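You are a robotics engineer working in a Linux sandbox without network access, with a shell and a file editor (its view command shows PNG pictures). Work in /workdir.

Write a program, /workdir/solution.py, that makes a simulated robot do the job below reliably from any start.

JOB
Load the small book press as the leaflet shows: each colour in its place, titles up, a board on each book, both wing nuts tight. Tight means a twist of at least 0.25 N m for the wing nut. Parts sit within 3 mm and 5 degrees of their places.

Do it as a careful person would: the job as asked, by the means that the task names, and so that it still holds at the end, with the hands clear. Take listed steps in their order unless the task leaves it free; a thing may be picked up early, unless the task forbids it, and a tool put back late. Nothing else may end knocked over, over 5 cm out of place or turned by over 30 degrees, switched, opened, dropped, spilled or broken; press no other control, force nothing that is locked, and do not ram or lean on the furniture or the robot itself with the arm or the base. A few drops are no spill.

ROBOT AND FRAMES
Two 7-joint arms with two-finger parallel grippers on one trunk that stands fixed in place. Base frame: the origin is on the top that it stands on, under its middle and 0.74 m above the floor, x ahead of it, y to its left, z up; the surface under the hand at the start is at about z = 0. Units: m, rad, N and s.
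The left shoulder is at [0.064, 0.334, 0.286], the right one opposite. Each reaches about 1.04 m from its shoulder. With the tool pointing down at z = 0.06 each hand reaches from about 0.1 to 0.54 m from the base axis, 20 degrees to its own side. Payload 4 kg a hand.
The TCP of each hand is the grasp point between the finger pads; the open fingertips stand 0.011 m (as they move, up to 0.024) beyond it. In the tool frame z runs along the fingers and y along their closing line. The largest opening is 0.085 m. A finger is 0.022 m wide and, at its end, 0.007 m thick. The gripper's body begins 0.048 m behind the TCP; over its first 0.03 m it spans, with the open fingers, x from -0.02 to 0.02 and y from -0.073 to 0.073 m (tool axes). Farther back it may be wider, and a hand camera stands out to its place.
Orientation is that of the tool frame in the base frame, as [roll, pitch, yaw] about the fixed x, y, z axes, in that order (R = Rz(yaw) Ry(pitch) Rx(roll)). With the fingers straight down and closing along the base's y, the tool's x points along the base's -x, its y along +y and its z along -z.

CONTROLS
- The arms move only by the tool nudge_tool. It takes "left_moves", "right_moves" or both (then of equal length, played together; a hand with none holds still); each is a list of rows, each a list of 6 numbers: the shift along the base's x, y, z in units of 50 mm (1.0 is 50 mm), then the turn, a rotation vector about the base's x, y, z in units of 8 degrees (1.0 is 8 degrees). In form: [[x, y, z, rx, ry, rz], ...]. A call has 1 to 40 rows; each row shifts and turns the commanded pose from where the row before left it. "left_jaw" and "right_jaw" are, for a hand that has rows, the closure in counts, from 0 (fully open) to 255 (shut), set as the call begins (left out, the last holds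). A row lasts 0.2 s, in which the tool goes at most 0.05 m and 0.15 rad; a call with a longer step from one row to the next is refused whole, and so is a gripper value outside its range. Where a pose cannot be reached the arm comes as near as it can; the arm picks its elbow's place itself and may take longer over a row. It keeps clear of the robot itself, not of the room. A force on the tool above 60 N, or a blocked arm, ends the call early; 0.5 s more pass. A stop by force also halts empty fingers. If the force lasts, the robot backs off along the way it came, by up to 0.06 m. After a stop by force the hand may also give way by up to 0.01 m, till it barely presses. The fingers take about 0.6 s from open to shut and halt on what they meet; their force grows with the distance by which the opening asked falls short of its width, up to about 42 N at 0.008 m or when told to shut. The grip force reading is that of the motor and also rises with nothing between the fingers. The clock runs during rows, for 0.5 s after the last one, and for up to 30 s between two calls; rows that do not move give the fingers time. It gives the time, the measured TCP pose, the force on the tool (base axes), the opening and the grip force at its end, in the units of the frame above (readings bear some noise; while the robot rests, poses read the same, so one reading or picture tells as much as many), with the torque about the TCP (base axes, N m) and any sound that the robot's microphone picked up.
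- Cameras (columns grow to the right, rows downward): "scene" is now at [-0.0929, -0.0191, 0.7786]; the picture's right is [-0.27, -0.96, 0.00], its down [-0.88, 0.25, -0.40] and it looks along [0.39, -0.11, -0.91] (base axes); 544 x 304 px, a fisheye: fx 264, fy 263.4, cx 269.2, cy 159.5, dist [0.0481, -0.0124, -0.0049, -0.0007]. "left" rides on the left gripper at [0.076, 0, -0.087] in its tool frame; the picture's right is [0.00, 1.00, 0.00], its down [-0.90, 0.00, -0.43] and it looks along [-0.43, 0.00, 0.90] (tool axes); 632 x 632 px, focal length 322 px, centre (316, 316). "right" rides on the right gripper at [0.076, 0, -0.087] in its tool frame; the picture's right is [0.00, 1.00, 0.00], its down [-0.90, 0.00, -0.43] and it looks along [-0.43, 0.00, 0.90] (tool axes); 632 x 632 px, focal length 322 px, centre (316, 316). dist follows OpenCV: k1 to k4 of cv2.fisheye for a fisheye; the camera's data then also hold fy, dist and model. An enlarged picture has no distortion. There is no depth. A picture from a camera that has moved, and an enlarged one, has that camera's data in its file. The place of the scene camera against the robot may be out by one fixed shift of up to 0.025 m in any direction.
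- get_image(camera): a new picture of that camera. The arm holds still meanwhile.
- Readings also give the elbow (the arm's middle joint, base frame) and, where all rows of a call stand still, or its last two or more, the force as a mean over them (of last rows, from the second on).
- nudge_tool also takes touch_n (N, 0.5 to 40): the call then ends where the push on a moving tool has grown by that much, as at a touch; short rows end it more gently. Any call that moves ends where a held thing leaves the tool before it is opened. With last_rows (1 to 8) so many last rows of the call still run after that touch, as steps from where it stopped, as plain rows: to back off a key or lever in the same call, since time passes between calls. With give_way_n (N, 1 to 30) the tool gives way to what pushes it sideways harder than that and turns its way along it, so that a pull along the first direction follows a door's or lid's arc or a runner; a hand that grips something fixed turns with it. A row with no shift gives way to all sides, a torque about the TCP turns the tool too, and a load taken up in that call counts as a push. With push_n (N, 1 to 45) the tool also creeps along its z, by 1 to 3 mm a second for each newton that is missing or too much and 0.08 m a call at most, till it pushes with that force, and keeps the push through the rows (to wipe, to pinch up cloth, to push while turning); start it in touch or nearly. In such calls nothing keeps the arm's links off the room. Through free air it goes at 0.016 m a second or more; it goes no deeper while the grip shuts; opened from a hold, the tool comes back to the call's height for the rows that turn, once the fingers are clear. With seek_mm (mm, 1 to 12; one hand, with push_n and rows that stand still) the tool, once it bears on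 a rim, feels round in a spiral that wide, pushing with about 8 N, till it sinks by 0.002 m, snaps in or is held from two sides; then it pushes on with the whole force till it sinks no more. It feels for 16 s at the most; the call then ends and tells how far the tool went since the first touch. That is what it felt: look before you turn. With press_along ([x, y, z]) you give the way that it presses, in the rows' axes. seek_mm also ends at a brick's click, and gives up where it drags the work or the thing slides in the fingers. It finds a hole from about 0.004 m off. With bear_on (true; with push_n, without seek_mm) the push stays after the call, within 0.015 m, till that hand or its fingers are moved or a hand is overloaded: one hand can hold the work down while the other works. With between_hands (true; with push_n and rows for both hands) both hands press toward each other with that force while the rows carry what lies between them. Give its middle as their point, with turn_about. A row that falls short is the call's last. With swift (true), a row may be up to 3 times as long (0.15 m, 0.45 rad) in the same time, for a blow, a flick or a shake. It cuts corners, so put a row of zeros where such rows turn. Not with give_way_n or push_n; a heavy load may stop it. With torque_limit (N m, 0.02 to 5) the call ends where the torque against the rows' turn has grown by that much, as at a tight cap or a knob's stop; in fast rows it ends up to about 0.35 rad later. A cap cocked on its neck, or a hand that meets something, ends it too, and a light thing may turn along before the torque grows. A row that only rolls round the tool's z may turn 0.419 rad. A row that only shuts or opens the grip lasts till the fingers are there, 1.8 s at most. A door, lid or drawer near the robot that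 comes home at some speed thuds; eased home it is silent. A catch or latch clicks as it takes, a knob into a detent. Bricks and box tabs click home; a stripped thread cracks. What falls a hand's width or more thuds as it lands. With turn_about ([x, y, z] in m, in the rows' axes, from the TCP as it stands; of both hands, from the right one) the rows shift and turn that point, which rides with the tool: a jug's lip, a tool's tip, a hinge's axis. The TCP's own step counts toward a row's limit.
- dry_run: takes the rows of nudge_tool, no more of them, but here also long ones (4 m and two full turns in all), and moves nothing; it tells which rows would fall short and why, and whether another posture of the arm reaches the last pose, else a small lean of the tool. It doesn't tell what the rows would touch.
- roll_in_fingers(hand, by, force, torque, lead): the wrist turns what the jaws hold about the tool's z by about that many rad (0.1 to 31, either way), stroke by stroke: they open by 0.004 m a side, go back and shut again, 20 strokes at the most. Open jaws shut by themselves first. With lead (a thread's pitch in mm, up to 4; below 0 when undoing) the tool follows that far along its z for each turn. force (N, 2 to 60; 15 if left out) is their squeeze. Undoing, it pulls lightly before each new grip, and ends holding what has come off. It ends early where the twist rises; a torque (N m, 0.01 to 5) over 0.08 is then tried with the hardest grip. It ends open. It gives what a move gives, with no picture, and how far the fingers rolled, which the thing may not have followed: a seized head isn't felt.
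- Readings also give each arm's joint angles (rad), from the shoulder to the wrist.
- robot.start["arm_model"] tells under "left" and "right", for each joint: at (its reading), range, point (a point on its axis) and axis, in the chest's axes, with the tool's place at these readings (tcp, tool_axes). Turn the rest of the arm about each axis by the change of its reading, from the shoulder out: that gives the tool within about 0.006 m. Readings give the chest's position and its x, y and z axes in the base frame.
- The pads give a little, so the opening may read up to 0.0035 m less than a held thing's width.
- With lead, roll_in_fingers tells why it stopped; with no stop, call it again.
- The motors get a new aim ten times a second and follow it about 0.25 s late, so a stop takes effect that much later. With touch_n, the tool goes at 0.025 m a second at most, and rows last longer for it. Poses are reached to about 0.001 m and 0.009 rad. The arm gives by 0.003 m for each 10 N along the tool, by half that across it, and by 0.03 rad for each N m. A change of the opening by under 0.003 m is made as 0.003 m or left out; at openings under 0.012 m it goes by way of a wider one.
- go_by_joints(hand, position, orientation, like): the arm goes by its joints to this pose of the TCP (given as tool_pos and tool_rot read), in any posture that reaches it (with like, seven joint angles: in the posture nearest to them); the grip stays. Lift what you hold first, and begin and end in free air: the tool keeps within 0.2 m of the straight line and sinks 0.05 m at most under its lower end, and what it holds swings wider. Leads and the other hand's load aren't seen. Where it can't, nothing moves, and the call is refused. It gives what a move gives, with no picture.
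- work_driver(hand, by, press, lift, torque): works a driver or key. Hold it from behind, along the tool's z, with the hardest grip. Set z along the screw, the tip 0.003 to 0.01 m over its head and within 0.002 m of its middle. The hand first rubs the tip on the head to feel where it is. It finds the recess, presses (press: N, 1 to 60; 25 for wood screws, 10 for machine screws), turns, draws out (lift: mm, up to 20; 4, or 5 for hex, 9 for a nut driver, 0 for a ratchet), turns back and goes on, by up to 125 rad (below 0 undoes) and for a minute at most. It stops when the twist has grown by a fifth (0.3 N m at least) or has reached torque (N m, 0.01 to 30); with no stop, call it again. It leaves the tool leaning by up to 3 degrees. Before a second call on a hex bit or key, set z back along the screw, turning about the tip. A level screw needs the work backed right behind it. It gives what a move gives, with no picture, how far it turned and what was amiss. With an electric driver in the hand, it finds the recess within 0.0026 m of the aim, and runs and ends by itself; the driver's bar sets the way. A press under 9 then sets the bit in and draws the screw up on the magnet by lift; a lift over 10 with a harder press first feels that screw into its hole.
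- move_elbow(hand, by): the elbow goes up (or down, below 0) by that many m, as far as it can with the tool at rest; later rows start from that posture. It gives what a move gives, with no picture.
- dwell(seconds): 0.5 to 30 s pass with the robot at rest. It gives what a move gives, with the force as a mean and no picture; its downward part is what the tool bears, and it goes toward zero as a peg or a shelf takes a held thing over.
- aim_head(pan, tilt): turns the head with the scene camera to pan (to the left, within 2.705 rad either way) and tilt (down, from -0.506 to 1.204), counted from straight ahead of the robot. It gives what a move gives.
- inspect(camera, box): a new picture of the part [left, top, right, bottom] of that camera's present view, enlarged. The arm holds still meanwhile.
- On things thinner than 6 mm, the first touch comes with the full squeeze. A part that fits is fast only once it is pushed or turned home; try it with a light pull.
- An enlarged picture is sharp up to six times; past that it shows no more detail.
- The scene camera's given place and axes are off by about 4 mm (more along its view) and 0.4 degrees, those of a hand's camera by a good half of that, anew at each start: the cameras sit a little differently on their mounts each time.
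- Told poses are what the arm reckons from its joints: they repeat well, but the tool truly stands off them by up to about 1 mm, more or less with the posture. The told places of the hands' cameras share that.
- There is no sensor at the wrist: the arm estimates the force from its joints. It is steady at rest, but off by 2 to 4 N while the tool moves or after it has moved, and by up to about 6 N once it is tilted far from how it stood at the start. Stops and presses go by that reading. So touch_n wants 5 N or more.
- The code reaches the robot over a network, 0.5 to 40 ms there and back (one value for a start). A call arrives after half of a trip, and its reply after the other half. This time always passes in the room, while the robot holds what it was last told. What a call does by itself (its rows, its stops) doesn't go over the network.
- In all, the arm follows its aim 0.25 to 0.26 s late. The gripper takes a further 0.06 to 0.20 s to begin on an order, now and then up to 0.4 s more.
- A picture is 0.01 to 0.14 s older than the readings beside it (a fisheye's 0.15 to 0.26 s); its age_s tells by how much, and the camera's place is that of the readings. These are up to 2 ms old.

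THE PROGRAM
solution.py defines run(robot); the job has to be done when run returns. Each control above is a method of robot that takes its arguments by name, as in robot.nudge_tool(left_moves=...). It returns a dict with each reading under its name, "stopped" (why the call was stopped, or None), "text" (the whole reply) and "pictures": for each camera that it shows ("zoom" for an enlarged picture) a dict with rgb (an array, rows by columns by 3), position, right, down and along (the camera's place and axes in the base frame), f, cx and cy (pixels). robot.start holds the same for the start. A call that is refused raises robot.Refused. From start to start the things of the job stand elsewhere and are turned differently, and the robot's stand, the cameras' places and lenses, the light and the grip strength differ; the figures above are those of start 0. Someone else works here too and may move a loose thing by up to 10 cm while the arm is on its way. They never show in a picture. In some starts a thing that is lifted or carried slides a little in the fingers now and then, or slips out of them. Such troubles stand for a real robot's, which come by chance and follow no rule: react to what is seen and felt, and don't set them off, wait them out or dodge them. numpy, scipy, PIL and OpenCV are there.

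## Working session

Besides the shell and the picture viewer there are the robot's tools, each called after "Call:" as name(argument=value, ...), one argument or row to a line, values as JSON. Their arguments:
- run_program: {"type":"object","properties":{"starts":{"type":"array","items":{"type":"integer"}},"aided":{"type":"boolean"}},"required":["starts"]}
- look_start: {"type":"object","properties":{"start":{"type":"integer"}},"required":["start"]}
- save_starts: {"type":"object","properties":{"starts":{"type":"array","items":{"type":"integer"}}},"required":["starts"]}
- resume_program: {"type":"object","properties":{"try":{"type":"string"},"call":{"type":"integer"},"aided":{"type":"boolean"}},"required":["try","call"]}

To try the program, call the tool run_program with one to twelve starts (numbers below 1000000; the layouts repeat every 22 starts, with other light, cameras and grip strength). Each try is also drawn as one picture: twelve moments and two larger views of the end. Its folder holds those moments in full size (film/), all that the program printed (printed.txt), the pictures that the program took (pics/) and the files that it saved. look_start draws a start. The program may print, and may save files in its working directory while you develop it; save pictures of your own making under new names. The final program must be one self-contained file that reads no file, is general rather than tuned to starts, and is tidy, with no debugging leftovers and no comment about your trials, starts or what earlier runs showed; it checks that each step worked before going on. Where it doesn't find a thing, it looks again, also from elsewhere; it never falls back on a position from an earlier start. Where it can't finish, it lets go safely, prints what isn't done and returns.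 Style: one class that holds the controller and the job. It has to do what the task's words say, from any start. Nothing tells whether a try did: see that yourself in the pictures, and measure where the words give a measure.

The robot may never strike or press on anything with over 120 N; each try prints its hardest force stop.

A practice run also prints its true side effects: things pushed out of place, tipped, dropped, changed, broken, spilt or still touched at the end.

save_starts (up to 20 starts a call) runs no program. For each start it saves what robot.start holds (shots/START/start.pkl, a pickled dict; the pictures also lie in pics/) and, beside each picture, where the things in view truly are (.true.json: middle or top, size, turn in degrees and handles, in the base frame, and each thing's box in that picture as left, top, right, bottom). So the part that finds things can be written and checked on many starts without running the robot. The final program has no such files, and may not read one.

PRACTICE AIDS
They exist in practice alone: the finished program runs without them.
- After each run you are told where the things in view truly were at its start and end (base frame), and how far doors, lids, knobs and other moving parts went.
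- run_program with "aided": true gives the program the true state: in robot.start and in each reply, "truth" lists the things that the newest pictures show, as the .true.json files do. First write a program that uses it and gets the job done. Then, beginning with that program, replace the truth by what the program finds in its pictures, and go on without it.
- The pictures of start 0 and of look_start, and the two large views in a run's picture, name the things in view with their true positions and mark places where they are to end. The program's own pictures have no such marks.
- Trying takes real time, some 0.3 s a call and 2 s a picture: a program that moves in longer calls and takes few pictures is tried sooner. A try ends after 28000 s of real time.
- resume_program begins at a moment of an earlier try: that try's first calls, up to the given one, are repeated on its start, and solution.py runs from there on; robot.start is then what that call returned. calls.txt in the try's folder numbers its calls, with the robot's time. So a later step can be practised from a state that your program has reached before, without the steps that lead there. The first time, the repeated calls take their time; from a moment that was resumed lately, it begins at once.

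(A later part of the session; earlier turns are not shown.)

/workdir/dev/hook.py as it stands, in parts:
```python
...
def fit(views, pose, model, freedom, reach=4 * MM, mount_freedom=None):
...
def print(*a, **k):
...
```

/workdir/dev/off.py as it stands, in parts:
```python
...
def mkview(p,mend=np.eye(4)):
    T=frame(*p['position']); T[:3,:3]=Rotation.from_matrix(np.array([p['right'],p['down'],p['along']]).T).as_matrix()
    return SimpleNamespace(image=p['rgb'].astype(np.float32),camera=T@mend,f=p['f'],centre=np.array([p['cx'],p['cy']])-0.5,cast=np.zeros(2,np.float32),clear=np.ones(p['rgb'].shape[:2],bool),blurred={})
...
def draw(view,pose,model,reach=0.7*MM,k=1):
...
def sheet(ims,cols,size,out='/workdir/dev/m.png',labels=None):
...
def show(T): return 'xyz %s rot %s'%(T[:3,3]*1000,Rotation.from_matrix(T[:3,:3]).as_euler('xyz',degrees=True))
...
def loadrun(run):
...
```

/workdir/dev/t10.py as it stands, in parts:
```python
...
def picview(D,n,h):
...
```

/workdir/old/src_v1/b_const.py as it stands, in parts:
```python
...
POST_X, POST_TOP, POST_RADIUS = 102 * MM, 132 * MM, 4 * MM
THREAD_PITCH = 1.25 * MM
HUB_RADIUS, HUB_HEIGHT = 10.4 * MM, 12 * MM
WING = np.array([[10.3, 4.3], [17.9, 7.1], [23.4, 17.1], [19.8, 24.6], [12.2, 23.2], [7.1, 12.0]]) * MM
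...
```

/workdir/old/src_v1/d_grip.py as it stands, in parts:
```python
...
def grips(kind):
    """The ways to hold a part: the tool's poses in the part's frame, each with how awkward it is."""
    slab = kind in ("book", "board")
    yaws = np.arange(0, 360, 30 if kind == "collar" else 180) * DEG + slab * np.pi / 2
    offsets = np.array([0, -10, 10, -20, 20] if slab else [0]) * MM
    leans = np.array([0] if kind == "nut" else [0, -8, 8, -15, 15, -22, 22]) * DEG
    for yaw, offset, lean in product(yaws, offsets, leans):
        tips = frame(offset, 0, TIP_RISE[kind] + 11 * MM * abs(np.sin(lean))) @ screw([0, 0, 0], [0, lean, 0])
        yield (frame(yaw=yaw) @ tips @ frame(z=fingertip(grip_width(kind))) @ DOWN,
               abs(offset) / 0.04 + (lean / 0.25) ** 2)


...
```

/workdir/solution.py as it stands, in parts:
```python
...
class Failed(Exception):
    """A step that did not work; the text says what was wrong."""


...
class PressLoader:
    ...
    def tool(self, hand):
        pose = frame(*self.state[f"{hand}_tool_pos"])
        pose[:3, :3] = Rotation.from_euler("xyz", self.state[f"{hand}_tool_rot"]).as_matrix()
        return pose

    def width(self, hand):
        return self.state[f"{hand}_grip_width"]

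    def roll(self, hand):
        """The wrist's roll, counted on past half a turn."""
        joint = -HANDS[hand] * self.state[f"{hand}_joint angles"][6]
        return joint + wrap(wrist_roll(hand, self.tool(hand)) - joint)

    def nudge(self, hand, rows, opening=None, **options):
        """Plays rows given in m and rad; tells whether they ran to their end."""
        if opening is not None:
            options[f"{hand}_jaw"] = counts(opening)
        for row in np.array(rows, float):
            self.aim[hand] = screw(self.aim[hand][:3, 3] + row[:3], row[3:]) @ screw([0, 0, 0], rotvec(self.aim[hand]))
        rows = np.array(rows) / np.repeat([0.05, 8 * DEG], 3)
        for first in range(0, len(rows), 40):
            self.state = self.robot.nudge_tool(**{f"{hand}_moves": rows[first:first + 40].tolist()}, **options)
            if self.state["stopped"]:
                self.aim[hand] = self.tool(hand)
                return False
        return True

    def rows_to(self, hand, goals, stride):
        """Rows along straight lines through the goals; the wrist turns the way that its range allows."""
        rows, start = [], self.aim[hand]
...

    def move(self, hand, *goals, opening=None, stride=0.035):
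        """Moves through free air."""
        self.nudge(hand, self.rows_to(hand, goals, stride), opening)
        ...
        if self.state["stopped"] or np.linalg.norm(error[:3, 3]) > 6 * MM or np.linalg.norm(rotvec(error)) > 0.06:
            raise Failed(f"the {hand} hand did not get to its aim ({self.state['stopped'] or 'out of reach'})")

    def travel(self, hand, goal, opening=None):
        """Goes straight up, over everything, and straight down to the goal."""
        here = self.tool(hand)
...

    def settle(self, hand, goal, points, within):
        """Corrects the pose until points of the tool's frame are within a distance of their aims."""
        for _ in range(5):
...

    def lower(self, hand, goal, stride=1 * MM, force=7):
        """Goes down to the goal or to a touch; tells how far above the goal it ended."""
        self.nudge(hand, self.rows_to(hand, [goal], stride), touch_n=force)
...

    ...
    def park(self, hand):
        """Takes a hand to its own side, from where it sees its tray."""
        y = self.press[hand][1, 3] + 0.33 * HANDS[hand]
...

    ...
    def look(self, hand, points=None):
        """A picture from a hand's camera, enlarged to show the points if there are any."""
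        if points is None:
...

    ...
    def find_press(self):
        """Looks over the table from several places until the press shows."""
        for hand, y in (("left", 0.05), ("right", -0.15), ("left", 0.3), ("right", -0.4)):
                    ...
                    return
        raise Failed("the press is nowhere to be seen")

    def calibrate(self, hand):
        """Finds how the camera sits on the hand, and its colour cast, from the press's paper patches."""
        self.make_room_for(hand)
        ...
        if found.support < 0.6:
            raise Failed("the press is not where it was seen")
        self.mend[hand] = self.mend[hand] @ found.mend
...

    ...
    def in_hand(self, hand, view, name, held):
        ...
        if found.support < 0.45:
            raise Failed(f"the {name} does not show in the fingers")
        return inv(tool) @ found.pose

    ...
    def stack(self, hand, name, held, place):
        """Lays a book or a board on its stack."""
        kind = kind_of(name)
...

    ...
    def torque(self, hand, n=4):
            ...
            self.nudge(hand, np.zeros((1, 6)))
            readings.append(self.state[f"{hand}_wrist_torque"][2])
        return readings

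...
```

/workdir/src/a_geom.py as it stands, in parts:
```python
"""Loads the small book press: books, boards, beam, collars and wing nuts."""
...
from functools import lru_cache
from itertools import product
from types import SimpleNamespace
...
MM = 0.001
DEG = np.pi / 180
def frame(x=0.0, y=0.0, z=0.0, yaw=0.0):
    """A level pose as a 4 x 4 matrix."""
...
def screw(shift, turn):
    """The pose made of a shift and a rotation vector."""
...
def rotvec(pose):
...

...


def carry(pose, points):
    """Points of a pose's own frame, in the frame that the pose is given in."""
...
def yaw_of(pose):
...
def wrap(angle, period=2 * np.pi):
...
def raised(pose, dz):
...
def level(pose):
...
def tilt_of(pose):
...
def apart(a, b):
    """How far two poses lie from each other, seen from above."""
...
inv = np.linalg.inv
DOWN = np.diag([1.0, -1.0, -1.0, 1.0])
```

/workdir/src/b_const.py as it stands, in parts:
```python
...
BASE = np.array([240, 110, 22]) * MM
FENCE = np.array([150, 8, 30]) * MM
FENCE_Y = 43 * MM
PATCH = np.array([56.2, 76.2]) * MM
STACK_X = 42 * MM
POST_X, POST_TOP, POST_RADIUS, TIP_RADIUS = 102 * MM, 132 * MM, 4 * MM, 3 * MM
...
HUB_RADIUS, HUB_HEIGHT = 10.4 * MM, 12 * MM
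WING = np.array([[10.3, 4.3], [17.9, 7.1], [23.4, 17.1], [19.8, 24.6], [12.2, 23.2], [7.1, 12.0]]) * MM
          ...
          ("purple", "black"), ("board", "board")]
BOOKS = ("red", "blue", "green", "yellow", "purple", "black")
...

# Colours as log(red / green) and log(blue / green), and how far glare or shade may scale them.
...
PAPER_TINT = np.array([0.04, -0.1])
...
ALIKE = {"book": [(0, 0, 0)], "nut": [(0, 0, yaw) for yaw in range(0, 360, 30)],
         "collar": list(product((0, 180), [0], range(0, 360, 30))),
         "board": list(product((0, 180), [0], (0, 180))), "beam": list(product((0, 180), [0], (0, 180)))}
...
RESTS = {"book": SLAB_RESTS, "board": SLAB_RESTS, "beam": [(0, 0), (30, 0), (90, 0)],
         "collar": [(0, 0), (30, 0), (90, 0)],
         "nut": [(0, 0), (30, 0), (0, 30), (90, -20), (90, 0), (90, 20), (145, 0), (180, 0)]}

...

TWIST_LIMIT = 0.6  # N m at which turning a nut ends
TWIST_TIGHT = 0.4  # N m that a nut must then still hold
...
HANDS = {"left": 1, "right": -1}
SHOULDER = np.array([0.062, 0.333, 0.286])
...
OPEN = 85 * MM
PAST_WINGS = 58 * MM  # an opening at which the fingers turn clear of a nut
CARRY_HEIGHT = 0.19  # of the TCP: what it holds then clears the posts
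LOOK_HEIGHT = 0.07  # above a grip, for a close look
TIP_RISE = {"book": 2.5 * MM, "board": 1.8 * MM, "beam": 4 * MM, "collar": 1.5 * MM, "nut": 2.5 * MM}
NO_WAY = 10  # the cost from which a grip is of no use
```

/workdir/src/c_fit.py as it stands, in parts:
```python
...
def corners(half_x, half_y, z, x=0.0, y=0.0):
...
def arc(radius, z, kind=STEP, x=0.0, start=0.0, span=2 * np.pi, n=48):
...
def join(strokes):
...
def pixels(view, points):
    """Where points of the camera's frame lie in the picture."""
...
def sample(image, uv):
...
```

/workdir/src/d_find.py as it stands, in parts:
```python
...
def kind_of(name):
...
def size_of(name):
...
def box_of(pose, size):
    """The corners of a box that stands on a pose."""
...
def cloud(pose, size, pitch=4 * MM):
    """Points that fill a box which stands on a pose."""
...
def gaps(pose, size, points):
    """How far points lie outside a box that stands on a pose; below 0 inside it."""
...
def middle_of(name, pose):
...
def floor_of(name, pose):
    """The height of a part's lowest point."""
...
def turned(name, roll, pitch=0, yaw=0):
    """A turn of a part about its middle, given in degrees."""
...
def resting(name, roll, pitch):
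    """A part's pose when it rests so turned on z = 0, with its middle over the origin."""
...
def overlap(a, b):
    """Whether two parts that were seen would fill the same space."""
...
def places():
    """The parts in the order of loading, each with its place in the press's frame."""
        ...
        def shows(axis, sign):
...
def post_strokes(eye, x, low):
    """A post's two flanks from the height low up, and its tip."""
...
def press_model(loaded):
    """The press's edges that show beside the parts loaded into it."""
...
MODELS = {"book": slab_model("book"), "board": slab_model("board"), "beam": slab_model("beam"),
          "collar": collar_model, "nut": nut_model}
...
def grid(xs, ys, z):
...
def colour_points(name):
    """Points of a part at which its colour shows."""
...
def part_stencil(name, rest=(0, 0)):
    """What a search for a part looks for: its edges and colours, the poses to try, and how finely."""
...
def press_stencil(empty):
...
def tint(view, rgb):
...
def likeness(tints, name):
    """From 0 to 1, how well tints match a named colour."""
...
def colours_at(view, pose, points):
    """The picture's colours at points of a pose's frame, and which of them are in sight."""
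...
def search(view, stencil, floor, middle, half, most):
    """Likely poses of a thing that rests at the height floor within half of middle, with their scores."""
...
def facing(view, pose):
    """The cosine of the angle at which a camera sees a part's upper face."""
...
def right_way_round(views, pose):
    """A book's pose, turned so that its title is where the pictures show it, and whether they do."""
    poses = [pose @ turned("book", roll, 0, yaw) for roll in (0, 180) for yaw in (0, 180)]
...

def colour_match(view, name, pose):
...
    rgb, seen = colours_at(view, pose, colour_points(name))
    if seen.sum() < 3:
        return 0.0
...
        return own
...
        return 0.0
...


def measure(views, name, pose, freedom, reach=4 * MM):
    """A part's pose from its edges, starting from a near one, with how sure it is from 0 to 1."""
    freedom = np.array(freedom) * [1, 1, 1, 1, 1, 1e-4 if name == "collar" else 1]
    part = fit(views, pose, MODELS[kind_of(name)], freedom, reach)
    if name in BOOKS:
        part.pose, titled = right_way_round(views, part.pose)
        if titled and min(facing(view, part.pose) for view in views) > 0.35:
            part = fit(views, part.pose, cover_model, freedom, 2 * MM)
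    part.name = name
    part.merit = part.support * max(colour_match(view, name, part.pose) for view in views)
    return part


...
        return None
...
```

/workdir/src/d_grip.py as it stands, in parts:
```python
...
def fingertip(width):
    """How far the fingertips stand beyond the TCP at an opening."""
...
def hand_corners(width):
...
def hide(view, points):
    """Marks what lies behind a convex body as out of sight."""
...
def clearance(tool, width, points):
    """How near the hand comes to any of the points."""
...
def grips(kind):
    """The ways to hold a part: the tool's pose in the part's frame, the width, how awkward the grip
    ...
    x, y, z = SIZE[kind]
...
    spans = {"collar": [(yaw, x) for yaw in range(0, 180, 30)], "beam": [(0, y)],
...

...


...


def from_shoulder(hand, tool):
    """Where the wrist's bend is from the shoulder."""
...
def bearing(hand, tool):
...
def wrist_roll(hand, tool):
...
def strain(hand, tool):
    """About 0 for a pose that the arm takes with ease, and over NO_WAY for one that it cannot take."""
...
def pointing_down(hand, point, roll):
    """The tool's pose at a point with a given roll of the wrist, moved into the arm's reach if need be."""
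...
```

```bash
cd /workdir && python3 - <<'EOF'
s=open('src/d_find.py').read()
a=s.index("def colour_match(view")
s=s[:a]+'''def colour_match(view, name, pose):
    """From 0 to 1, how well a part in this pose has its own colour, and a slab another one around it."""
    rgb, seen = colours_at(view, pose, colour_points(name))
    if seen.sum() < 3:
        return 0.0
    typical = np.median(rgb[seen], 0)
    own = float(likeness(tint(view, typical), name))
    if kind_of(name) not in SLABS:
        return own
    if own < 0.8 * max(likeness(tint(view, typical), other) for other in BOOKS + ("board",)):
        return 0.0
    around = box_of(inv(view.camera) @ pose @ frame(z=-3 * MM), size_of(name) + 6 * MM)
    rim = cv2.convexHull(pixels(view, around).astype(np.float32))[:, 0]
    rgb = sample(view.image, np.linspace(rim, np.roll(rim, -1, 0), 12))
    return own * min(1, 2 * np.mean(np.abs(np.log((rgb + 10) / (typical + 10))).max(-1) > 0.15))


def measure(views, name, pose, freedom, reach=4 * MM):
    """A part's pose from its edges, starting from a near one, with how sure it is from 0 to 1."""
    freedom = np.array(freedom) * [1, 1, 1, 1, 1, 1e-4 if name == "collar" else 1]
    part = fit(views, pose, MODELS[kind_of(name)], freedom, reach)
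    if name in BOOKS:
        part.pose, titled = right_way_round(views, part.pose)
        if titled and min(facing(view, part.pose) for view in views) > 0.35:
            part = fit(views, part.pose, cover_model, freedom, 2 * MM)
    part.name = name
    part.merit = part.support * max(colour_match(view, name, part.pose) for view in views)
    return part
'''
open('src/d_find.py','w').write(s)
s=open('src/b_const.py').read()
s=s.replace('''BOOKS = ("red", "blue", "green", "yellow", "purple", "black")
''','''BOOKS = ("red", "blue", "green", "yellow", "purple", "black")
SLABS = ("book", "board")
''')
s=s.replace('''TOLERANCE = 1.7 * MM, 3 * DEG  # a part that lies farther from its place is put there again
''','''TRAY_FLOOR = 3 * MM  # about where the loose parts lie
SURE = 0.5  # the merit from which a part counts as seen

''')
open('src/b_const.py','w').write(s)
s=open('src/d_grip.py').read()
s=s.replace('slab = kind in ("book", "board")','slab = kind in SLABS')
s=s.replace('''def from_shoulder(''','''def crowding(name, pose, grip, points):
    """What a grip on a part costs for coming near the points, or near what the part rests on."""
    tool, floor = pose @ grip.pose, floor_of(name, pose)
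    if carry(tool, hand_corners(grip.width))[..., 2].min() < floor + 1 * MM:
        return NO_WAY
    points = points[points[:, 2] > floor + 3 * MM]
    gap = min(clearance(tool, opening, points) for opening in (grip.width, grip.width + 10 * MM))
    return 4 * max(0, 1 - gap / (6 * MM)) ** 2 + NO_WAY * (gap < 1.5 * MM)


def from_shoulder(''')
open('src/d_grip.py','w').write(s)
s=open('src/a_geom.py').read()
s=s.replace("from functools import lru_cache\n","import heapq\nfrom collections import Counter\nfrom functools import lru_cache\n")
s=s.replace('''def carry(pose''','''def angle_of(pose):
    return np.linalg.norm(rotvec(pose))


def carry(pose''')
open('src/a_geom.py','w').write(s)
EOF
cat > src/e_job.py <<'EOF'


# ---------------------------------------------------------------- the job

class Failed(Exception):
    """A step that did not work; the text says what was wrong."""


def camera_of(picture):
    pose = frame(*picture["position"])
    axes = np.array([picture["right"], picture["down"], picture["along"]])
    pose[:3, :3] = Rotation.from_matrix(axes.T).as_matrix()
    return pose


def in_units(rows):
    """Rows given in m and rad, as the robot takes them."""
    return (np.array(rows) / np.repeat([0.05, 8 * DEG], 3)).tolist()


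def without(items, item):
    return [each for each in items if each is not item]


def other_than(hand):
    return next(each for each in HANDS if each != hand)


class PressLoader:
    """Drives both arms and their cameras through the leaflet's steps."""

    def __init__(self, robot):
        self.robot, self.state = robot, robot.start
        self.lens = robot.start["pictures"]
        self.aim = {hand: self.tool(hand) for hand in HANDS}  # the commanded poses
        self.mount = {hand: inv(self.tool(hand)) @ camera_of(self.lens[hand]) for hand in HANDS}
        self.mend = {hand: np.eye(4) for hand in HANDS}  # how each camera truly sits on its mount
        self.cast = {hand: np.zeros(2, np.float32) for hand in HANDS}
        self.press = {}  # its pose as each arm reckons it
        self.area = None  # the corners of the rectangle in which the press and the parts were found
        self.spots = []  # the parts as they lay at first: there one may be put down
        self.loose = []  # the parts that have been seen lying about
        self.missed = []  # those that a close look did not bear out
        self.blocked = []  # the grips at which a finger met something
        self.todo, self.loaded = list(places()), []
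        self.tries = Counter()
        self.errand = None  # what a hand is in the middle of
        self.tight = False

    # ------------------------------------------------------------ readings and moves

    def tool(self, hand):
        pose = frame(*self.state[f"{hand}_tool_pos"])
        pose[:3, :3] = Rotation.from_euler("xyz", self.state[f"{hand}_tool_rot"]).as_matrix()
        return pose

    def width(self, hand):
        return self.state[f"{hand}_grip_width"]

    def holds(self, hand, width):
        return width - 4.5 * MM < self.width(hand) < width + 2 * MM

    def roll(self, hand):
        """The wrist's roll, counted on past half a turn."""
        joint = -HANDS[hand] * self.state[f"{hand}_joint angles"][6]
        return joint + wrap(wrist_roll(hand, self.tool(hand)) - joint)

    def torque(self, hand):
        """The torque about the upright, as the mean of a few readings."""
        readings = [self.state[f"{hand}_wrist_torque"][2]]
        for _ in range(2):
            self.nudge(hand, np.zeros((1, 6)))
            readings.append(self.state[f"{hand}_wrist_torque"][2])
        return np.mean(readings)

    def nudge(self, hand, rows, opening=None, **options):
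        """Plays rows given in m and rad; tells whether they ran to their end."""
        if opening is not None:
            options[f"{hand}_jaw"] = int(np.clip(round((1 - opening / OPEN) * 255), 0, 255))
        for first in range(0, len(rows), 40):
            batch = np.array(rows[first:first + 40], float)
            self.state = self.robot.nudge_tool(**{f"{hand}_moves": in_units(batch)}, **options)
            if self.state["stopped"]:
                self.aim[hand] = self.tool(hand)
                return False
            for row in batch:
                self.aim[hand] = screw(self.aim[hand][:3, 3] + row[:3], row[3:]) @ screw([0, 0, 0], rotvec(self.aim[hand]))
        return True

    def rows_to(self, hand, goals, stride, swing=0.14):
        """Rows along straight lines through the goals; the wrist turns the way that its range allows."""
        rows, start = [], self.aim[hand]
        heading = self.roll(hand) + bearing(hand, start)
        for goal in goals:
            turn = wrist_roll(hand, goal) + bearing(hand, goal) - heading
            lean = rotvec(goal @ inv(frame(yaw=turn) @ start))
            shift = goal[:3, 3] - start[:3, 3]
            n = int(max(np.linalg.norm(shift) / stride, np.hypot(turn, np.linalg.norm(lean)) / swing)) + 1
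            poses = [screw([0, 0, 0], lean * k / n) @ frame(yaw=turn * k / n) for k in range(n + 1)]
            rows += [np.r_[shift / n, rotvec(b @ inv(a))] for a, b in zip(poses, poses[1:])] + [np.zeros(6)]
            start, heading = goal, heading + turn
        return rows

    def move(self, hand, *goals, opening=None, stride=0.03):
        """Moves through free air."""
        self.nudge(hand, self.rows_to(hand, goals, stride), opening)
        self.aim[hand] = self.tool(hand)
        error = inv(goals[-1]) @ self.tool(hand)
        if self.state["stopped"] or np.linalg.norm(error[:3, 3]) > 6 * MM or angle_of(error) > 0.06:
            raise Failed(f"the {hand} hand did not get to its aim ({self.state['stopped'] or 'out of reach'})")

    def lower(self, hand, goal, stride=1 * MM, force=7):
        """Goes down to the goal or to a touch; tells how far above the goal it ended."""
        self.nudge(hand, self.rows_to(hand, [goal], stride), touch_n=force)
        return self.tool(hand)[2, 3] - goal[2, 3]

    def descend(self, hand, goal):
        """Goes over the goal and feels its way down to it."""
        self.move(hand, raised(goal, self.aim[hand][2, 3] - goal[2, 3]))
        if self.lower(hand, goal, 5 * MM, 10) > 3 * MM or self.state["stopped"]:
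            raise Failed(f"the {hand} hand was stopped on its way down")

    def travel(self, hand, goal, opening=None):
        """Goes straight up, over everything, and straight down to the goal."""
        up, over = overhead(self.aim[hand]), overhead(goal)
        self.move(hand, up, over, opening=opening)
        if over[2, 3] > goal[2, 3] + 1 * MM:
            self.descend(hand, goal)

    def reaches(self, hand, *goals):
        """Whether the arm could travel to the goals, one after the other."""
        stops = [overhead(self.aim[hand])] + [pose for goal in goals for pose in (overhead(goal), goal, overhead(goal))]
        rows = [row for row in self.rows_to(hand, stops, 0.25, 0.8) if row.any()]
        try:
            reply = self.robot.dry_run(**{f"{hand}_moves": in_units(rows)})
        except self.robot.Refused:
            return False
        return not any("fall short" in key for key in reply)

    def settle(self, hand, goal, points, within):
        """Corrects the pose until points of the tool's frame are within a distance of their aims."""
        for _ in range(5):
            if np.linalg.norm((carry(self.tool(hand), points) - carry(goal, points))[:, :2], axis=1).max() < within:
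                return
            self.aim[hand] = self.tool(hand)
            self.move(hand, goal)

    def spin(self, hand, angle, step, **options):
        """Rolls the tool about its own axis, clockwise as seen from above."""
        n = int(np.ceil(abs(angle) / step))
        row = np.r_[np.zeros(3), self.aim[hand][:3, 2] * angle / n]
        return self.nudge(hand, [row] * n + [np.zeros(6)], **options)

    def jaws(self, hand, opening):
        self.nudge(hand, np.zeros((3, 6)), opening)

    def release(self, hand, opening):
        """Opens the fingers and draws the hand straight up."""
        self.jaws(hand, opening)
        self.move(hand, raised(self.aim[hand], min(LOOK_HEIGHT, max(0, 0.2 - self.aim[hand][2, 3]))), stride=0.02)

    def park(self, hand):
        """Takes a hand to its own side, from where it sees its tray."""
        goal = frame(0.33, self.press[hand][1, 3] + 0.33 * HANDS[hand], 0.27) @ DOWN
        if np.linalg.norm(self.tool(hand) - goal) > 0.05:
            self.travel(hand, goal, OPEN)

    # ------------------------------------------------------------ seeing

    def look(self, hand, points=None):
        """A picture from a hand's camera, enlarged to show the points if there are any."""
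        if points is None:
            picture = self.robot.get_image(camera=hand)["pictures"][hand]
        else:
            lens, side = self.lens[hand], len(self.lens[hand]["rgb"])
            seen = carry(inv(self.tool(hand) @ self.mount[hand] @ self.mend[hand]), points)
            uv = np.clip([lens["cx"], lens["cy"]] + lens["f"] * seen[:, :2] / np.maximum(seen[:, 2:], 0.01), 0, side)
            half = int(np.clip(np.ptp(uv, axis=0).max() / 2 + 12, side / 12 + 1, side / 2))
            u, v = np.clip((uv.min(0) + uv.max(0)) / 2, half, side - half).astype(int).tolist()
            picture = self.robot.inspect(camera=hand, box=[u - half, v - half, u + half, v + half])["pictures"]["zoom"]
        view = SimpleNamespace(image=picture["rgb"].astype(np.float32), camera=camera_of(picture) @ self.mend[hand],
                               f=picture["f"], centre=np.array([picture["cx"], picture["cy"]]) - 0.5,
                               clear=np.ones(picture["rgb"].shape[:2], bool), blurred={}, cast=self.cast[hand])
        for box in hand_corners(round(self.width(hand), 3))[:-2]:
            hide(view, carry(self.tool(hand), box))
        return view

    def look_at(self, hand, name, pose):
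        return self.look(hand, box_of(pose, size_of(name) + [0.02, 0.02, 0]))

    def orbit(self, hand, point, points, rolls=(-2.1, 0, 2.1)):
        """Pictures of the points from several sides, with the hand over a point."""
        self.park(other_than(hand))
        views = []
        for roll in rolls:
            over = pointing_down(hand, [*point[:2], CARRY_HEIGHT], roll)
            self.travel(hand, pointing_down(hand, carry(over, [0.02, 0, 0]), roll), OPEN)
            views.append(self.look(hand, points))
        return views

    def fit_press(self, views, pose, reach=4 * MM):
        return fit(views, pose, press_model(self.loaded), [0.008, 0.008, 0.0007, 0.002, 0.002, 0.06], reach)

    def see_press(self, hand, views):
        """The press's pose as the pictures show it."""
        found = self.fit_press(views, self.press[hand])
        if found.support < SURE:
            raise Failed("the press is not where it was")
        if apart(found.pose @ frame(POST_X), self.press[hand] @ frame(POST_X)) > 1.5 * MM:
            change = level(found.pose) @ inv(self.press[hand])
            self.press = {each: change @ self.press[each] for each in HANDS}
        return found.pose

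    def find_press(self):
        """Looks over the table from several places until the press shows."""
        for hand, y in (("left", 0.05), ("right", -0.15), ("left", 0.3), ("right", -0.4)):
            other = other_than(hand)
            self.travel(other, frame(0.33, np.clip(y + 0.45 * HANDS[other], -0.55, 0.55), 0.31) @ DOWN, OPEN)
            self.travel(hand, frame(0.33, y, 0.31) @ DOWN, OPEN)
            view = self.look(hand)
            for score, pose in search(view, press_stencil(not self.loaded), 0.0, [0.35, y], [0.2, 0.3], 3):
                found = self.fit_press([view], pose, 6 * MM)
                if score > (0.15 if self.loaded else 0.35) and found.support > 0.6:
                    self.press = {each: frame(*found.pose[:2, 3], 0, yaw_of(found.pose)) for each in HANDS}
                    return
        raise Failed("the press is nowhere to be seen")

    def calibrate(self, hand):
        """Finds how the camera sits on the hand, and its colour cast, from the press's paper patches."""
        press = self.press[hand]
        patches = np.vstack([corners(*PATCH * 0.6, BASE[2], x=side * STACK_X) for side in (-1, 1)])
        views = self.orbit(hand, press[:2, 3], carry(press, patches), (-2.1, -0.7, 0.7, 2.1))
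        found = fit(views, press, patches_model, [0.01, 0.01, 0.001, 0.002, 0.002, 0.1], 6 * MM,
                    mount_freedom=[0.002] * 3 + [0.003] * 3)
        if found.support < 0.6:
            raise Failed("the press is not where it was seen")
        self.mend[hand] = self.mend[hand] @ found.mend
        self.press[hand] = level(found.pose)
        paper = grid(np.array([-55, -42, -30, 30, 42, 55]) * MM, np.array([-25, -10, 5]) * MM, BASE[2])
        tints = np.vstack([tint(view, colours_at(view, found.pose, paper)[0]) for view in views])
        self.cast[hand] = (self.cast[hand] + np.median(tints, 0) - PAPER_TINT).astype(np.float32)

    # ------------------------------------------------------------ keeping track of the loose parts

    def missing(self, name):
        return sum(each == name for each, _ in self.todo) - sum(part.name == name for part in self.loose)

    def believable(self, part):
        """Whether a part could lie there: near the work, not in the press's load, and not where one
        has been looked for in vain before."""
        middle, press = middle_of(part.name, part.pose), self.press["left"]
        load = [SimpleNamespace(name=name, pose=press @ place) for name, place in self.loaded]
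        return ((self.area is None or np.all(np.abs(np.clip(middle[:2], *self.area) - middle[:2]) < 0.12))
                and gaps(press, BASE, middle[None])[0] > 0 and not any(overlap(part, each) for each in load)
                and sum(each.name == part.name and overlap(part, each) for each in self.missed) < 2)

    def note(self, parts):
        """Lists freshly seen parts in the stead of older sightings that they contradict."""
        fresh = sorted((part for part in parts if part.merit > SURE and self.believable(part)), key=lambda part: -part.merit)
        older, self.loose = self.loose, []
        for part in fresh + older:
            if self.missing(part.name) > 0 and not any(overlap(part, each) for each in self.loose):
                self.loose.append(part)

    def survey(self, names):
        """Looks over both trays, and then closely at whatever may be a missing part."""
        guesses = []
        for hand in HANDS:
            self.park(hand)
        for hand in HANDS:
            view = self.look(hand)
            guesses += [SimpleNamespace(name=name, pose=pose, score=score, hand=hand) for name in names
                        for score, pose in search(view, part_stencil(name), TRAY_FLOOR, [0.35, view.camera[1, 3]],
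                                                  [0.16, 0.25], 10 if name == "board" else 5)]
        for guess in sorted(guesses, key=lambda guess: -guess.score):
            if self.missing(guess.name) > 0 and self.believable(guess) and not any(overlap(guess, each) for each in self.loose):
                view = self.look_at(guess.hand, guess.name, guess.pose)
                self.note([measure([view], guess.name, guess.pose, [0.005, 0.005, 0.002, 0.01, 0.01, 0.15], 3 * MM)])

    def hunt(self, name, point):
        """Looks from several sides for a part that may lie, lean or stand anyhow near a point."""
        point, half = np.clip(point[:2], *self.area), 0.12 if name == "beam" else 0.11
        hand = self.hands_for(point)[0]
        views = self.orbit(hand, point, corners(half + 0.03, half + 0.03, 0.02, *point))
        tops = [box_of(pose, size)[:, 2].max() for pose, size in self.solids(hand, posts=False)
                if gaps(pose, size, np.r_[point, pose[2, 3]][None])[0] < half]
        floors = [TRAY_FLOOR] + list(np.unique(np.round(np.array(tops) / 0.008)) * 0.008)
        ways = [(rest, TRAY_FLOOR) for rest in RESTS[kind_of(name)][1:]] + [((0, 0), floor) for floor in floors]
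        guesses = [guess for (rest, floor), view in product(ways, views)
                   for guess in search(view, part_stencil(name, rest), floor, point, half, 6 if name == "board" else 2)]
        parts = []
        for _, pose in sorted(guesses, key=lambda guess: -guess[0]):
            guess = SimpleNamespace(name=name, pose=pose)
            if len(parts) < 60 and not any(part.merit > 0.7 and overlap(guess, part) for part in parts):
                parts.append(measure(views, name, pose, [0.01, 0.01, 0.01, 0.25, 0.25, 0.25], 7 * MM))
        self.note(parts)

    def locate(self, name):
        """The loose parts of a name, the highest first; they are looked for if none is known."""
        if not any(part.name == name for part in self.loose):
            self.survey([name])
        low, high = self.area
        for x, y in product(np.array([0.5, 0, 1]), np.linspace(0, 1, 6)):
            if not any(part.name == name for part in self.loose):
                self.hunt(name, low + [x, y] * (high - low))
        parts = [part for part in self.loose if part.name == name]
        if not parts:
            raise Failed(f"the {name} is nowhere to be seen")
        return sorted(parts, key=lambda part: -round(middle_of(name, part.pose)[2] / 0.006))

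    # ------------------------------------------------------------ choosing a grip

    def hands_for(self, point):
        return sorted(HANDS, key=lambda hand: HANDS[hand] * (self.press[hand][1, 3] - point[1]))

    def solids(self, hand, but=None, posts=True):
        """The press, its load and the loose parts, as boxes with their poses."""
        press = self.press[hand]
        solids = [(press, BASE), (press @ frame(0, FENCE_Y, BASE[2]), FENCE)]
        solids += [(press @ frame(side * POST_X), np.array([7 * MM, 7 * MM, POST_TOP])) for side in (-1, 1) if posts]
        solids += [(press @ place, size_of(name)) for name, place in self.loaded]
        return solids + [(part.pose, size_of(part.name)) for part in without(self.loose, but)]

    def obstacles(self, hand, but=None):
        return np.vstack([cloud(pose, size) for pose, size in self.solids(hand, but)])

    def covered(self, name, pose):
        """Whether a loose part lies on a part in this pose."""
        size = size_of(name)
        return any(middle_of(each.name, each.pose)[2] > middle_of(name, pose)[2] + 4 * MM
                   and gaps(raised(pose, 6 * MM), size, cloud(each.pose, size_of(each.name))).min() < -1 * MM
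                   for each in self.loose)

    def effort(self, hand, tool):
        """What a pose costs the arm, and for reaching out to where other things may stand."""
        cost = strain(hand, tool)
        if cost >= NO_WAY:
            return cost
        points = carry(tool, hand_corners(OPEN)).reshape(-1, 3)
        beyond = np.abs(np.clip(points[:, :2], *self.area) - points[:, :2]).max(1)
        excess = (beyond - np.minimum(0.07 + 0.7 * points[:, 2], 0.17)).max()
        return cost + strain(hand, overhead(tool)) + max(0, excess) / 0.015

    def plan(self, hand, part, goals, exact):
        """Chooses a grip on a part and one of the goals for it, which come with their costs."""
        if self.covered(part.name, part.pose):
            return None
        points = self.obstacles(hand, part)
        goals = [goal for goal in goals if exact or gaps(goal[0], size_of(part.name), points).min() > 4 * MM]
        options = []
        for grip in grips(kind_of(part.name)):
            take = part.pose @ grip.pose
            cost = grip.awkward + self.effort(hand, take) if grip.exact or not exact else NO_WAY
            if cost < NO_WAY and not any(apart(take, each) < 0.045 and abs(take[:3, 1] @ each[:3, 1]) > 0.9 for each in self.blocked):
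                cost += crowding(part.name, part.pose, grip, points)
                options += [(cost + extra + self.effort(hand, goal @ grip.pose), grip, goal)
                            for goal, extra in goals if cost < NO_WAY]
        queue = [(cost, number, False) for number, (cost, _, _) in enumerate(options) if cost < NO_WAY]
        heapq.heapify(queue)
        refusals = 0
        while queue and queue[0][0] < NO_WAY and refusals < 12:
            cost, number, complete = heapq.heappop(queue)
            _, grip, goal = options[number]
            if not complete:
                heapq.heappush(queue, (cost + crowding(part.name, goal, grip, points), number, True))
                continue
            self.park(other_than(hand))
            if self.reaches(hand, part.pose @ grip.pose, goal @ grip.pose):
                return SimpleNamespace(hand=hand, part=part, grip=grip, goal=goal)
            refusals += 1
        return None

    # ------------------------------------------------------------ taking a part

    def confirm(self, hand, part):
        """Measures a part from close by, and forgets it if it is not there."""
        view = self.look_at(hand, part.name, part.pose)
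        found = measure([view], part.name, part.pose, [0.005, 0.005, 0.001, 0.007, 0.007, 0.1])
        if found.merit < 0.8 * SURE:
            self.loose, self.missed = without(self.loose, part), self.missed + [part]
            raise Failed(f"the {part.name} is not where it was seen")
        change = inv(part.pose) @ found.pose
        part.pose = level(found.pose) if tilt_of(found.pose) < 1.5 * DEG else found.pose
        return change

    def take(self, plan):
        """Grips a part and tells where it is in the tool's frame, or nothing if it needs a new plan."""
        hand, part, grip = plan.hand, plan.part, plan.grip
        opening = min(grip.width + 10 * MM, OPEN)
        self.errand = SimpleNamespace(hand=hand, name=part.name, width=grip.width, opening=opening, origin=None)
        self.travel(hand, raised(part.pose @ grip.pose, LOOK_HEIGHT), opening)
        if angle_of(self.confirm(hand, part)) > 12 * DEG:
            self.errand = None
            return None
        goal = part.pose @ grip.pose
        self.move(hand, raised(goal, LOOK_HEIGHT))
        short = self.lower(hand, goal, 4 * MM)
        if np.linalg.norm(self.confirm(hand, part)[:3, 3]) > 4 * MM:
            raise Failed(f"the {part.name} has shifted")
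        if short > 1.5 * MM:  # a finger stands on something, such as a tray's rim
            growth = fingertip(grip.width) - fingertip(opening)
            if short + growth > size_of(part.name)[2] - TIP_RISE[kind_of(part.name)] - 2.5 * MM:
                self.blocked.append(goal)
                raise Failed(f"the fingers met something beside the {part.name}")
            self.move(hand, raised(self.tool(hand), growth))
        self.jaws(hand, grip.width - 10 * MM)
        self.loose = without(self.loose, part)
        if not self.holds(hand, grip.width):
            raise Failed(f"the {part.name} is not in the fingers")
        self.errand.origin = self.tool(hand)
        held = inv(self.tool(hand)) @ part.pose
        return frame(y=-middle_of(part.name, held)[1]) @ held

    def in_hand(self, hand, view, name, held):
        """Measures where a held part is in the tool's frame; it may have slid or swung."""
        tool, closing = self.tool(hand), np.abs(held[1, :2])
        freedom = np.r_[0.005 - 0.002 * closing, 0.002, 0.012 + 0.04 * closing, {"nut": 0.1, "collar": 1e-6}.get(name, 0.03)]
        model = cover_model if name in BOOKS else MODELS[name]
        found = fit([view], tool @ held, model, freedom, 3 * MM)
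        pivot = frame(z=fingertip(self.width(hand)) - 3 * MM)
        for slide, swing in product((0, 4 * MM), (0, -0.12, 0.12, -0.25, 0.25)):
            if found.support < 0.7:
                other = fit([view], tool @ pivot @ screw([0, 0, slide], [0, swing, 0]) @ inv(pivot) @ held, model, freedom)
                found = other if other.support > found.support + 0.1 else found
        if found.support < SURE:
            raise Failed(f"the {name} does not show in the fingers")
        hide(view, box_of(found.pose, size_of(name)))
        return inv(tool) @ found.pose

    def put_down(self, hand, goal):
        """Lays what a hand holds on the table or in a tray."""
        self.travel(hand, raised(goal, 0.05))
        self.lower(hand, raised(goal, -3 * MM), 2 * MM)
        self.errand.origin, laid = None, self.tool(hand)
        self.release(hand, self.errand.opening)
        return laid

    def free_spots(self, hand, part, rests):
        """Poses in which a part could be laid where the like of it lay at first, with their costs."""
        spots = [spot.pose for spot in self.spots if np.all(size_of(spot.name)[:2] > size_of(part.name)[:2] - 5 * MM)
                 and all(apart(spot.pose, each.pose) > 0.035 for each in without(self.loose, part))]
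        for spot, rest, yaw in product(sorted(spots, key=lambda spot: apart(spot, part.pose))[:3], rests, range(0, 360, 30)):
            pose = level(spot) @ frame(yaw=yaw * DEG) @ resting(part.name, *rest)
            outward = pose[:2, 3] - SHOULDER[:2] * [1, HANDS[hand]]
            facing_arm = abs(pose[:2, 2] @ outward) / np.linalg.norm(outward)
            yield pose, 3 * apart(spot, part.pose) + 0.5 * (yaw % 180 != 0) + 2 * facing_arm

    def rearrange(self, part):
        """Moves a part to a free spot and lays it right side up; if it lies upside down, stands it on
        an edge for a start. Tells whether there was a way."""
        two_sided = kind_of(part.name) not in ("book", "nut")
        flat, on_edge = [(0, 0)] + [(180, 0)] * two_sided, [(90, 0), (-90, 0), (0, 90), (0, -90)]
        choices = [flat] + [on_edge[:2] if part.name == "nut" else on_edge] * int(tilt_of(part.pose) > 45 * DEG)
        for rests, hand in product(choices, self.hands_for(part.pose[:2, 3])):
            if plan := self.plan(hand, part, list(self.free_spots(hand, part, rests)), exact=False):
                if (held := self.take(plan)) is not None:
                    part.pose = self.put_down(hand, plan.goal @ inv(held)) @ held
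                    self.loose.append(part)
                    self.errand = None
                return True
        return False

    # ------------------------------------------------------------ putting it in its place

    def stack(self, hand, name, held, place):
        """Lays a book or a board on its stack."""
        self.travel(hand, overhead(self.press[hand] @ place @ inv(held)))
        view = self.look(hand)
        held = self.in_hand(hand, view, name, held)
        target = self.see_press(hand, [view]) @ place
        if crowding(name, target, SimpleNamespace(pose=inv(held), width=self.errand.width), self.obstacles(hand)) >= NO_WAY:
            raise Failed(f"the {name} has slid too far in the fingers")
        self.descend(hand, raised(target @ inv(held), 6 * MM))
        held = self.in_hand(hand, self.look(hand, box_of(self.tool(hand) @ held, size_of(name))), name, held)
        goal = target @ inv(held)
        self.move(hand, raised(goal, 3 * MM))
        for tries_left in (3, 2, 1, 0):
            self.lower(hand, raised(self.aim[hand], goal[2, 3] - self.tool(hand)[2, 3] - 1.5 * MM))
            miss = (self.tool(hand) @ held - target)[:3, 3]
            if np.hypot(*miss[:2]) < 0.8 * MM or not tries_left:
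                break
            self.nudge(hand, [[0, 0, 3.5 * MM, 0, 0, 0], [*-0.8 * miss[:2], 0, 0, 0, 0], [0] * 6])
        if miss[2] > 2.5 * MM or not self.holds(hand, self.errand.width):
            raise Failed(f"the {name} did not come down on its stack")

    def sight_post(self, hand, name, held, top):
        """Holds a part beside the posts, and measures it and the tip of a post in one picture."""
        aside = frame(0, 0.035, -0.012) if name == "beam" else frame(-0.04, 0, -0.012)
        self.travel(hand, self.press[hand] @ top @ inv(held) @ aside)
        press, side = self.press[hand], np.sign(top[0, 3])
        if name == "beam":
            view = self.look(hand)
            held = self.in_hand(hand, view, name, held)
            press = self.see_press(hand, [view])
            side = np.sign(carry(inv(press), view.camera[:3, 3])[0])
        tip, part = press @ frame(side * POST_X, 0, POST_TOP - 0.015), box_of(self.tool(hand) @ held, size_of(name))
        if name == "beam":
            view = self.look(hand, box_of(tip, np.array([0.06, 0.06, 0.015])))
            hide(view, part)
        else:
            view = self.look(hand, np.vstack([box_of(tip, np.full(3, 0.015)), part]))
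            held = self.in_hand(hand, view, name, held)
        found = fit([view], press, lambda eye: join(post_strokes(eye, side * POST_X, POST_TOP - 14 * MM)),
                    [0.003, 0.003, 0.0004, 1e-6, 1e-6, 1e-6], 2.5 * MM)
        if found.support < 0.4:
            raise Failed("the post is not where it was")
        return found.pose, held

    def thread(self, hand, name, held, place):
        """Lowers the beam, a collar or a nut over the posts as far as it slides; tells where it then is."""
        top = raised(place, POST_TOP - place[2, 3])
        for _ in range(3):
            press, held = self.sight_post(hand, name, held, top)
            goal = press @ top @ inv(held)
            self.move(hand, raised(goal, 8 * MM))
            holes = carry(held, [[side * POST_X * (name == "beam"), 0, 0] for side in (-1, 1)])
            self.settle(hand, raised(goal, 3 * MM), holes, 0.4 * MM)
            if self.lower(hand, raised(goal, -5.5 * MM)) < 2 * MM:
                break
        else:
            raise Failed(f"the {name} does not go over the post")
        if name == "nut":
            depth = 11 * MM - self.lower(hand, raised(goal, -11 * MM), force=6)
            return raised(press @ top, -depth)
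        goal = press @ place @ inv(held)
        self.lower(hand, raised(goal, 3 * MM), 3 * MM, 10)
        if self.lower(hand, raised(goal, -2 * MM)) > 5 * MM or not self.holds(hand, self.errand.width):
            raise Failed(f"the {name} did not come down to its place")
        return press @ place

    def review(self, hand, views, entries):
        """Measures loaded parts; one that does not lie in its place is to be done again."""
        press = self.see_press(hand, views)
        for entry in entries:
            name, place = entry
            part = measure(views, name, press @ place, [0.005, 0.005, 0.001, 0.005, 0.005, 0.1])
            error = inv(press @ place) @ part.pose
            tolerance = min(1.3 + 0.4 * self.tries[len(self.loaded) - 1], 2.6) * MM
            if part.merit < 0.8 * SURE or np.hypot(*error[:2, 3]) > tolerance or angle_of(error) > 3.5 * DEG:
                if len(views) == 1:
                    return self.review(hand, self.orbit_press(hand), entries)
                self.loaded, self.todo = without(self.loaded, entry), [entry] + self.todo
                self.note([part])
                if part.merit <= SURE:
                    self.hunt(name, part.pose[:2, 3])

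    def orbit_press(self, hand):
        return self.orbit(hand, self.press[hand][:2, 3], box_of(self.press[hand], np.r_[BASE[:2], POST_TOP]))

    def load(self, name, place):
        """Takes a part to its place, or else does what has to be done before it can be."""
        parts = self.locate(name)
        plans = (self.plan(hand, part, [(self.press[hand] @ place @ turned(name, *turn), 0) for turn in ALIKE[kind_of(name)]], True)
                 for part in parts for hand in self.hands_for(part.pose[:2, 3]))
        plan = next(filter(None, plans), None)
        if plan is None:
            nearest = sorted(without(self.loose, parts[0]), key=lambda part: apart(part.pose, parts[0].pose))
            if not any(self.rearrange(part) for part in parts[:1] + nearest[:3]):
                self.blocked = []
                raise Failed(f"there is no way to grip the {name}")
            return
        if (held := self.take(plan)) is None:
            return
        hand, placed = plan.hand, inv(self.press[plan.hand]) @ plan.goal
        if kind_of(name) in SLABS:
            self.stack(hand, name, held, placed)
        else:
            pose = self.thread(hand, name, held, placed)
        self.errand.origin = None
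        self.loaded.append(self.todo.pop(0))
        if name == "nut":
            self.twist(hand, pose, 7 * np.pi, 0.2)
        else:
            self.release(hand, plan.grip.width + 8 * MM)
            self.review(hand, [self.look(hand, box_of(self.press[hand], BASE))], self.loaded[-1:])
        self.errand = None

    # ------------------------------------------------------------ the wing nuts

    def see_nut(self, hand, entry):
        """The pose of a nut on its post. Its height shows in where the post's tip stands in its bore."""
        seat = self.press[hand] @ entry[1]
        self.travel(hand, pointing_down(hand, [*seat[:2, 3], CARRY_HEIGHT + 0.01], 0.7), PAST_WINGS)
        view = self.look(hand, box_of(seat, np.array([0.052, 0.052, 0.03])))
        nut = nut_on_post(view, seat)
        if nut is None:
            self.loaded, self.todo = without(self.loaded, entry), [entry]
            raise Failed("a wing nut is not on its post")
        return nut

    def twist(self, hand, nut, angle, step):
        """Turns a nut by its hub, stroke by stroke, until it resists; tells the torque that it then holds."""
        self.errand = SimpleNamespace(hand=hand, name=None, opening=PAST_WINGS, origin=None)
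        self.jaws(hand, PAST_WINGS)
        grip = min((nut @ frame(z=TIP_RISE["nut"] + fingertip(2 * HUB_RADIUS), yaw=yaw) @ DOWN for yaw in (0, np.pi)),
                   key=lambda grip: abs(wrist_roll(hand, grip) - 0.7))
        self.descend(hand, grip)
        self.settle(hand, grip, np.zeros((1, 3)), 0.4 * MM)
        idle, torque = self.torque(hand), None
        while angle > 0.05 and torque is None:
            if self.roll(hand) < -1.2:
                self.spin(hand, -np.pi, 0.4)
            self.jaws(hand, 0)
            if not self.holds(hand, 2 * HUB_RADIUS):
                raise Failed("the wing nut is not in the fingers")
            stroke_angle = min(angle, self.roll(hand) + np.pi / 2)
            self.nudge(hand, [[0, 0, -THREAD_PITCH * stroke_angle / (2 * np.pi), 0, 0, 0]])
            if not self.spin(hand, stroke_angle, step, torque_limit=TWIST_LIMIT):
                torque = self.torque(hand)
            self.jaws(hand, PAST_WINGS)
            angle -= stroke_angle
        idle = (idle + self.torque(hand)) / 2
        self.move(hand, overhead(self.aim[hand]), stride=0.02)
        return 0.0 if torque is None else torque - idle

    def tighten(self):
        """Runs both nuts down to just over their collars, then tightens them by turns so that the beam stays level."""
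        nuts = self.loaded[-2:]
        hand = min(HANDS, key=lambda hand: max(abs(np.linalg.norm(from_shoulder(hand, self.press[hand] @ place @ DOWN)) - 0.45)
                                               for _, place in nuts))
        self.park(other_than(hand))
        tight_in_a_row = 0
        for visit in range(30):
            entry = nuts[visit % 2]
            nut = self.see_nut(hand, entry)
            gap = nut[2, 3] - (self.press[hand] @ entry[1])[2, 3]
            if gap > 0.6 * MM:
                torque = self.twist(hand, nut, (gap - 0.1 * MM) / THREAD_PITCH * 2 * np.pi, 0.2)
            else:
                torque = self.twist(hand, nut, 70 * DEG, 0.06)
            tight_in_a_row = tight_in_a_row + 1 if torque > TWIST_TIGHT and gap < 1.5 * MM else 0
            if tight_in_a_row == 2:
                self.tight, self.errand = True, None
                return
        raise Failed("the wing nuts do not come tight")

    # ------------------------------------------------------------ the whole job

    def prepare(self):
        self.find_press()
        for hand in HANDS:
            self.calibrate(hand)
        self.survey(dict(self.todo))
        points = np.array([part.pose[:2, 3] for part in self.loose] + [self.press["left"][:2, 3]])
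        self.area = points.min(0), points.max(0)
        self.spots = [SimpleNamespace(name=part.name, pose=part.pose) for part in self.loose]

    def let_go(self):
        """Puts back what a hand still holds, and draws the hand up; tells where a part may be now."""
        hand, origin = self.errand.hand, self.errand.origin
        if origin is not None and self.holds(hand, self.errand.width):
            return self.put_down(hand, origin)[:2, 3]
        self.release(hand, self.errand.opening)
        return self.tool(hand)[:2, 3]

    def recover(self):
        """After a setback: lets go, looks where the part has got to, and checks the press and its load."""
        point = self.let_go()
        errand, self.errand = self.errand, None
        if errand.name and self.missing(errand.name) > 0:
            self.hunt(errand.name, point)
        views = self.orbit_press(errand.hand)
        if self.fit_press(views, self.press[errand.hand]).support < SURE:
            self.find_press()
            views = self.orbit_press(errand.hand)
        self.review(errand.hand, views, [entry for entry in self.loaded[-3:] if self.uppermost(entry)])

    def uppermost(self, entry):
        name, place = entry
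        return (kind_of(name) in SLABS and not self.covered(name, self.press["left"] @ place)
                and not any(over[2, 3] > place[2, 3] and over[0, 3] * place[0, 3] >= 0 for _, over in self.loaded))

    def work(self):
        while not self.tight:
            step = len(self.loaded) if self.spots else "start"
            self.tries[step] += 1
            try:
                if self.errand:
                    self.recover()
                elif not self.spots:
                    self.prepare()
                elif self.todo:
                    self.load(*self.todo[0])
                else:
                    self.tighten()
            except (Failed, self.robot.Refused) as failure:
                print(f"Setback: {failure}.")
                self.tries[step] += 4 * (self.errand is None)
            if self.tries[step] > 16 and not self.tight:
                return

    def run(self):
        self.work()
        try:
            if self.errand:
                self.let_go()
            for hand in self.press:
                self.park(hand)
        except (Failed, self.robot.Refused) as failure:
            print(f"The hands are not parked: {failure}.")
        if self.tight:
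            print("The press is loaded and both wing nuts are tight.")
        else:
            print("Not done: " + "".join(f"load the {name}, " for name, _ in self.todo) + "tighten the wing nuts.")


def run(robot):
    PressLoader(robot).run()
EOF
python3 - <<'EOF'
s=open('/workdir/src/d_grip.py').read()
s=s.replace('''def from_shoulder(''','''def overhead(tool):
    """A pose, raised if it is lower than things are carried."""
    return raised(tool, max(0, CARRY_HEIGHT - tool[2, 3]))


def from_shoulder(''')
open('/workdir/src/d_grip.py','w').write(s)
s=open('/workdir/src/d_find.py').read()
s+='''

def nut_on_post(view, seat):
    """The pose of a nut on the post of a seat, if there is one. Its height follows from where the
    post's tip shows in its bore."""
    guesses = [pose for rise in (0, 4 * MM) for _, pose in search(view, part_stencil("nut"), seat[2, 3] + rise, seat[:2, 3], 5 * MM, 1)]
    nuts = [measure([view], "nut", frame(*seat[:2, 3], pose[2, 3], yaw_of(pose)), [0.001, 0.001, 0.004, 0.002, 0.002, 0.2], 3 * MM)
            for pose in guesses]
    nut = max(nuts, key=lambda nut: nut.merit, default=None)
    if nut is None or nut.merit < 0.8 * SURE:
        return None
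    hub, top = carry(nut.pose, [0, 0, HUB_HEIGHT]), seat[2, 3] + POST_TOP - NUT_SEAT
    ray = (view.camera[:3, 3] - hub) / (view.camera[2, 3] - hub[2])
    tips = [fit([view], frame(*(hub + ray * rise)[:2], top), lambda eye: join([arc(TIP_RADIUS, 0)]),
                [0.001, 0.001] + [1e-6] * 4, 0.7 * MM) for rise in np.arange(-2, 2.1, 0.5) * MM]
    tip = max(tips, key=lambda tip: tip.support)
    if tip.support > 0.7:
        hub = hub + ray * ((tip.pose[:2, 3] - hub[:2]) @ ray[:2]) / (ray[:2] @ ray[:2])
    return frame(*hub[:2], hub[2] - HUB_HEIGHT, yaw_of(nut.pose))
'''
open('/workdir/src/d_find.py','w').write(s)
s=open('/workdir/src/b_const.py').read()
s=s.replace("THREAD_PITCH = 1.25 * MM\n","THREAD_PITCH, NUT_SEAT = 1.25 * MM, 118 * MM\n")
open('/workdir/src/b_const.py','w').write(s)
EOF
cd /workdir; cat > dev/t11.py <<'EOF'
__name__='x'
exec(open('/workdir/dev/t10.py').read())
D=loadrun('017_start8'); ims=[]
for n,side in ((330,-1),(398,1)):
    v,S=picview(D,n,'left'); seat=S['press']['left']@frame(side*POST_X,0,NUT_SEAT)
    t=time.time(); p=nut_on_post(v,seat); print(n,show(inv(seat)@p),time.time()-t); ims.append(draw(v,p,nut_model))
sheet(ims,2,500)
EOF
python3 dev/t11.py
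```

```text
330 xyz [-0.17 -0.03  0.77] rot [   0.      0.   -163.84] 0.1466665267944336
398 xyz [-0.19  0.25  0.3 ] rot [   0.      0.   -162.24] 0.13898539543151855
```

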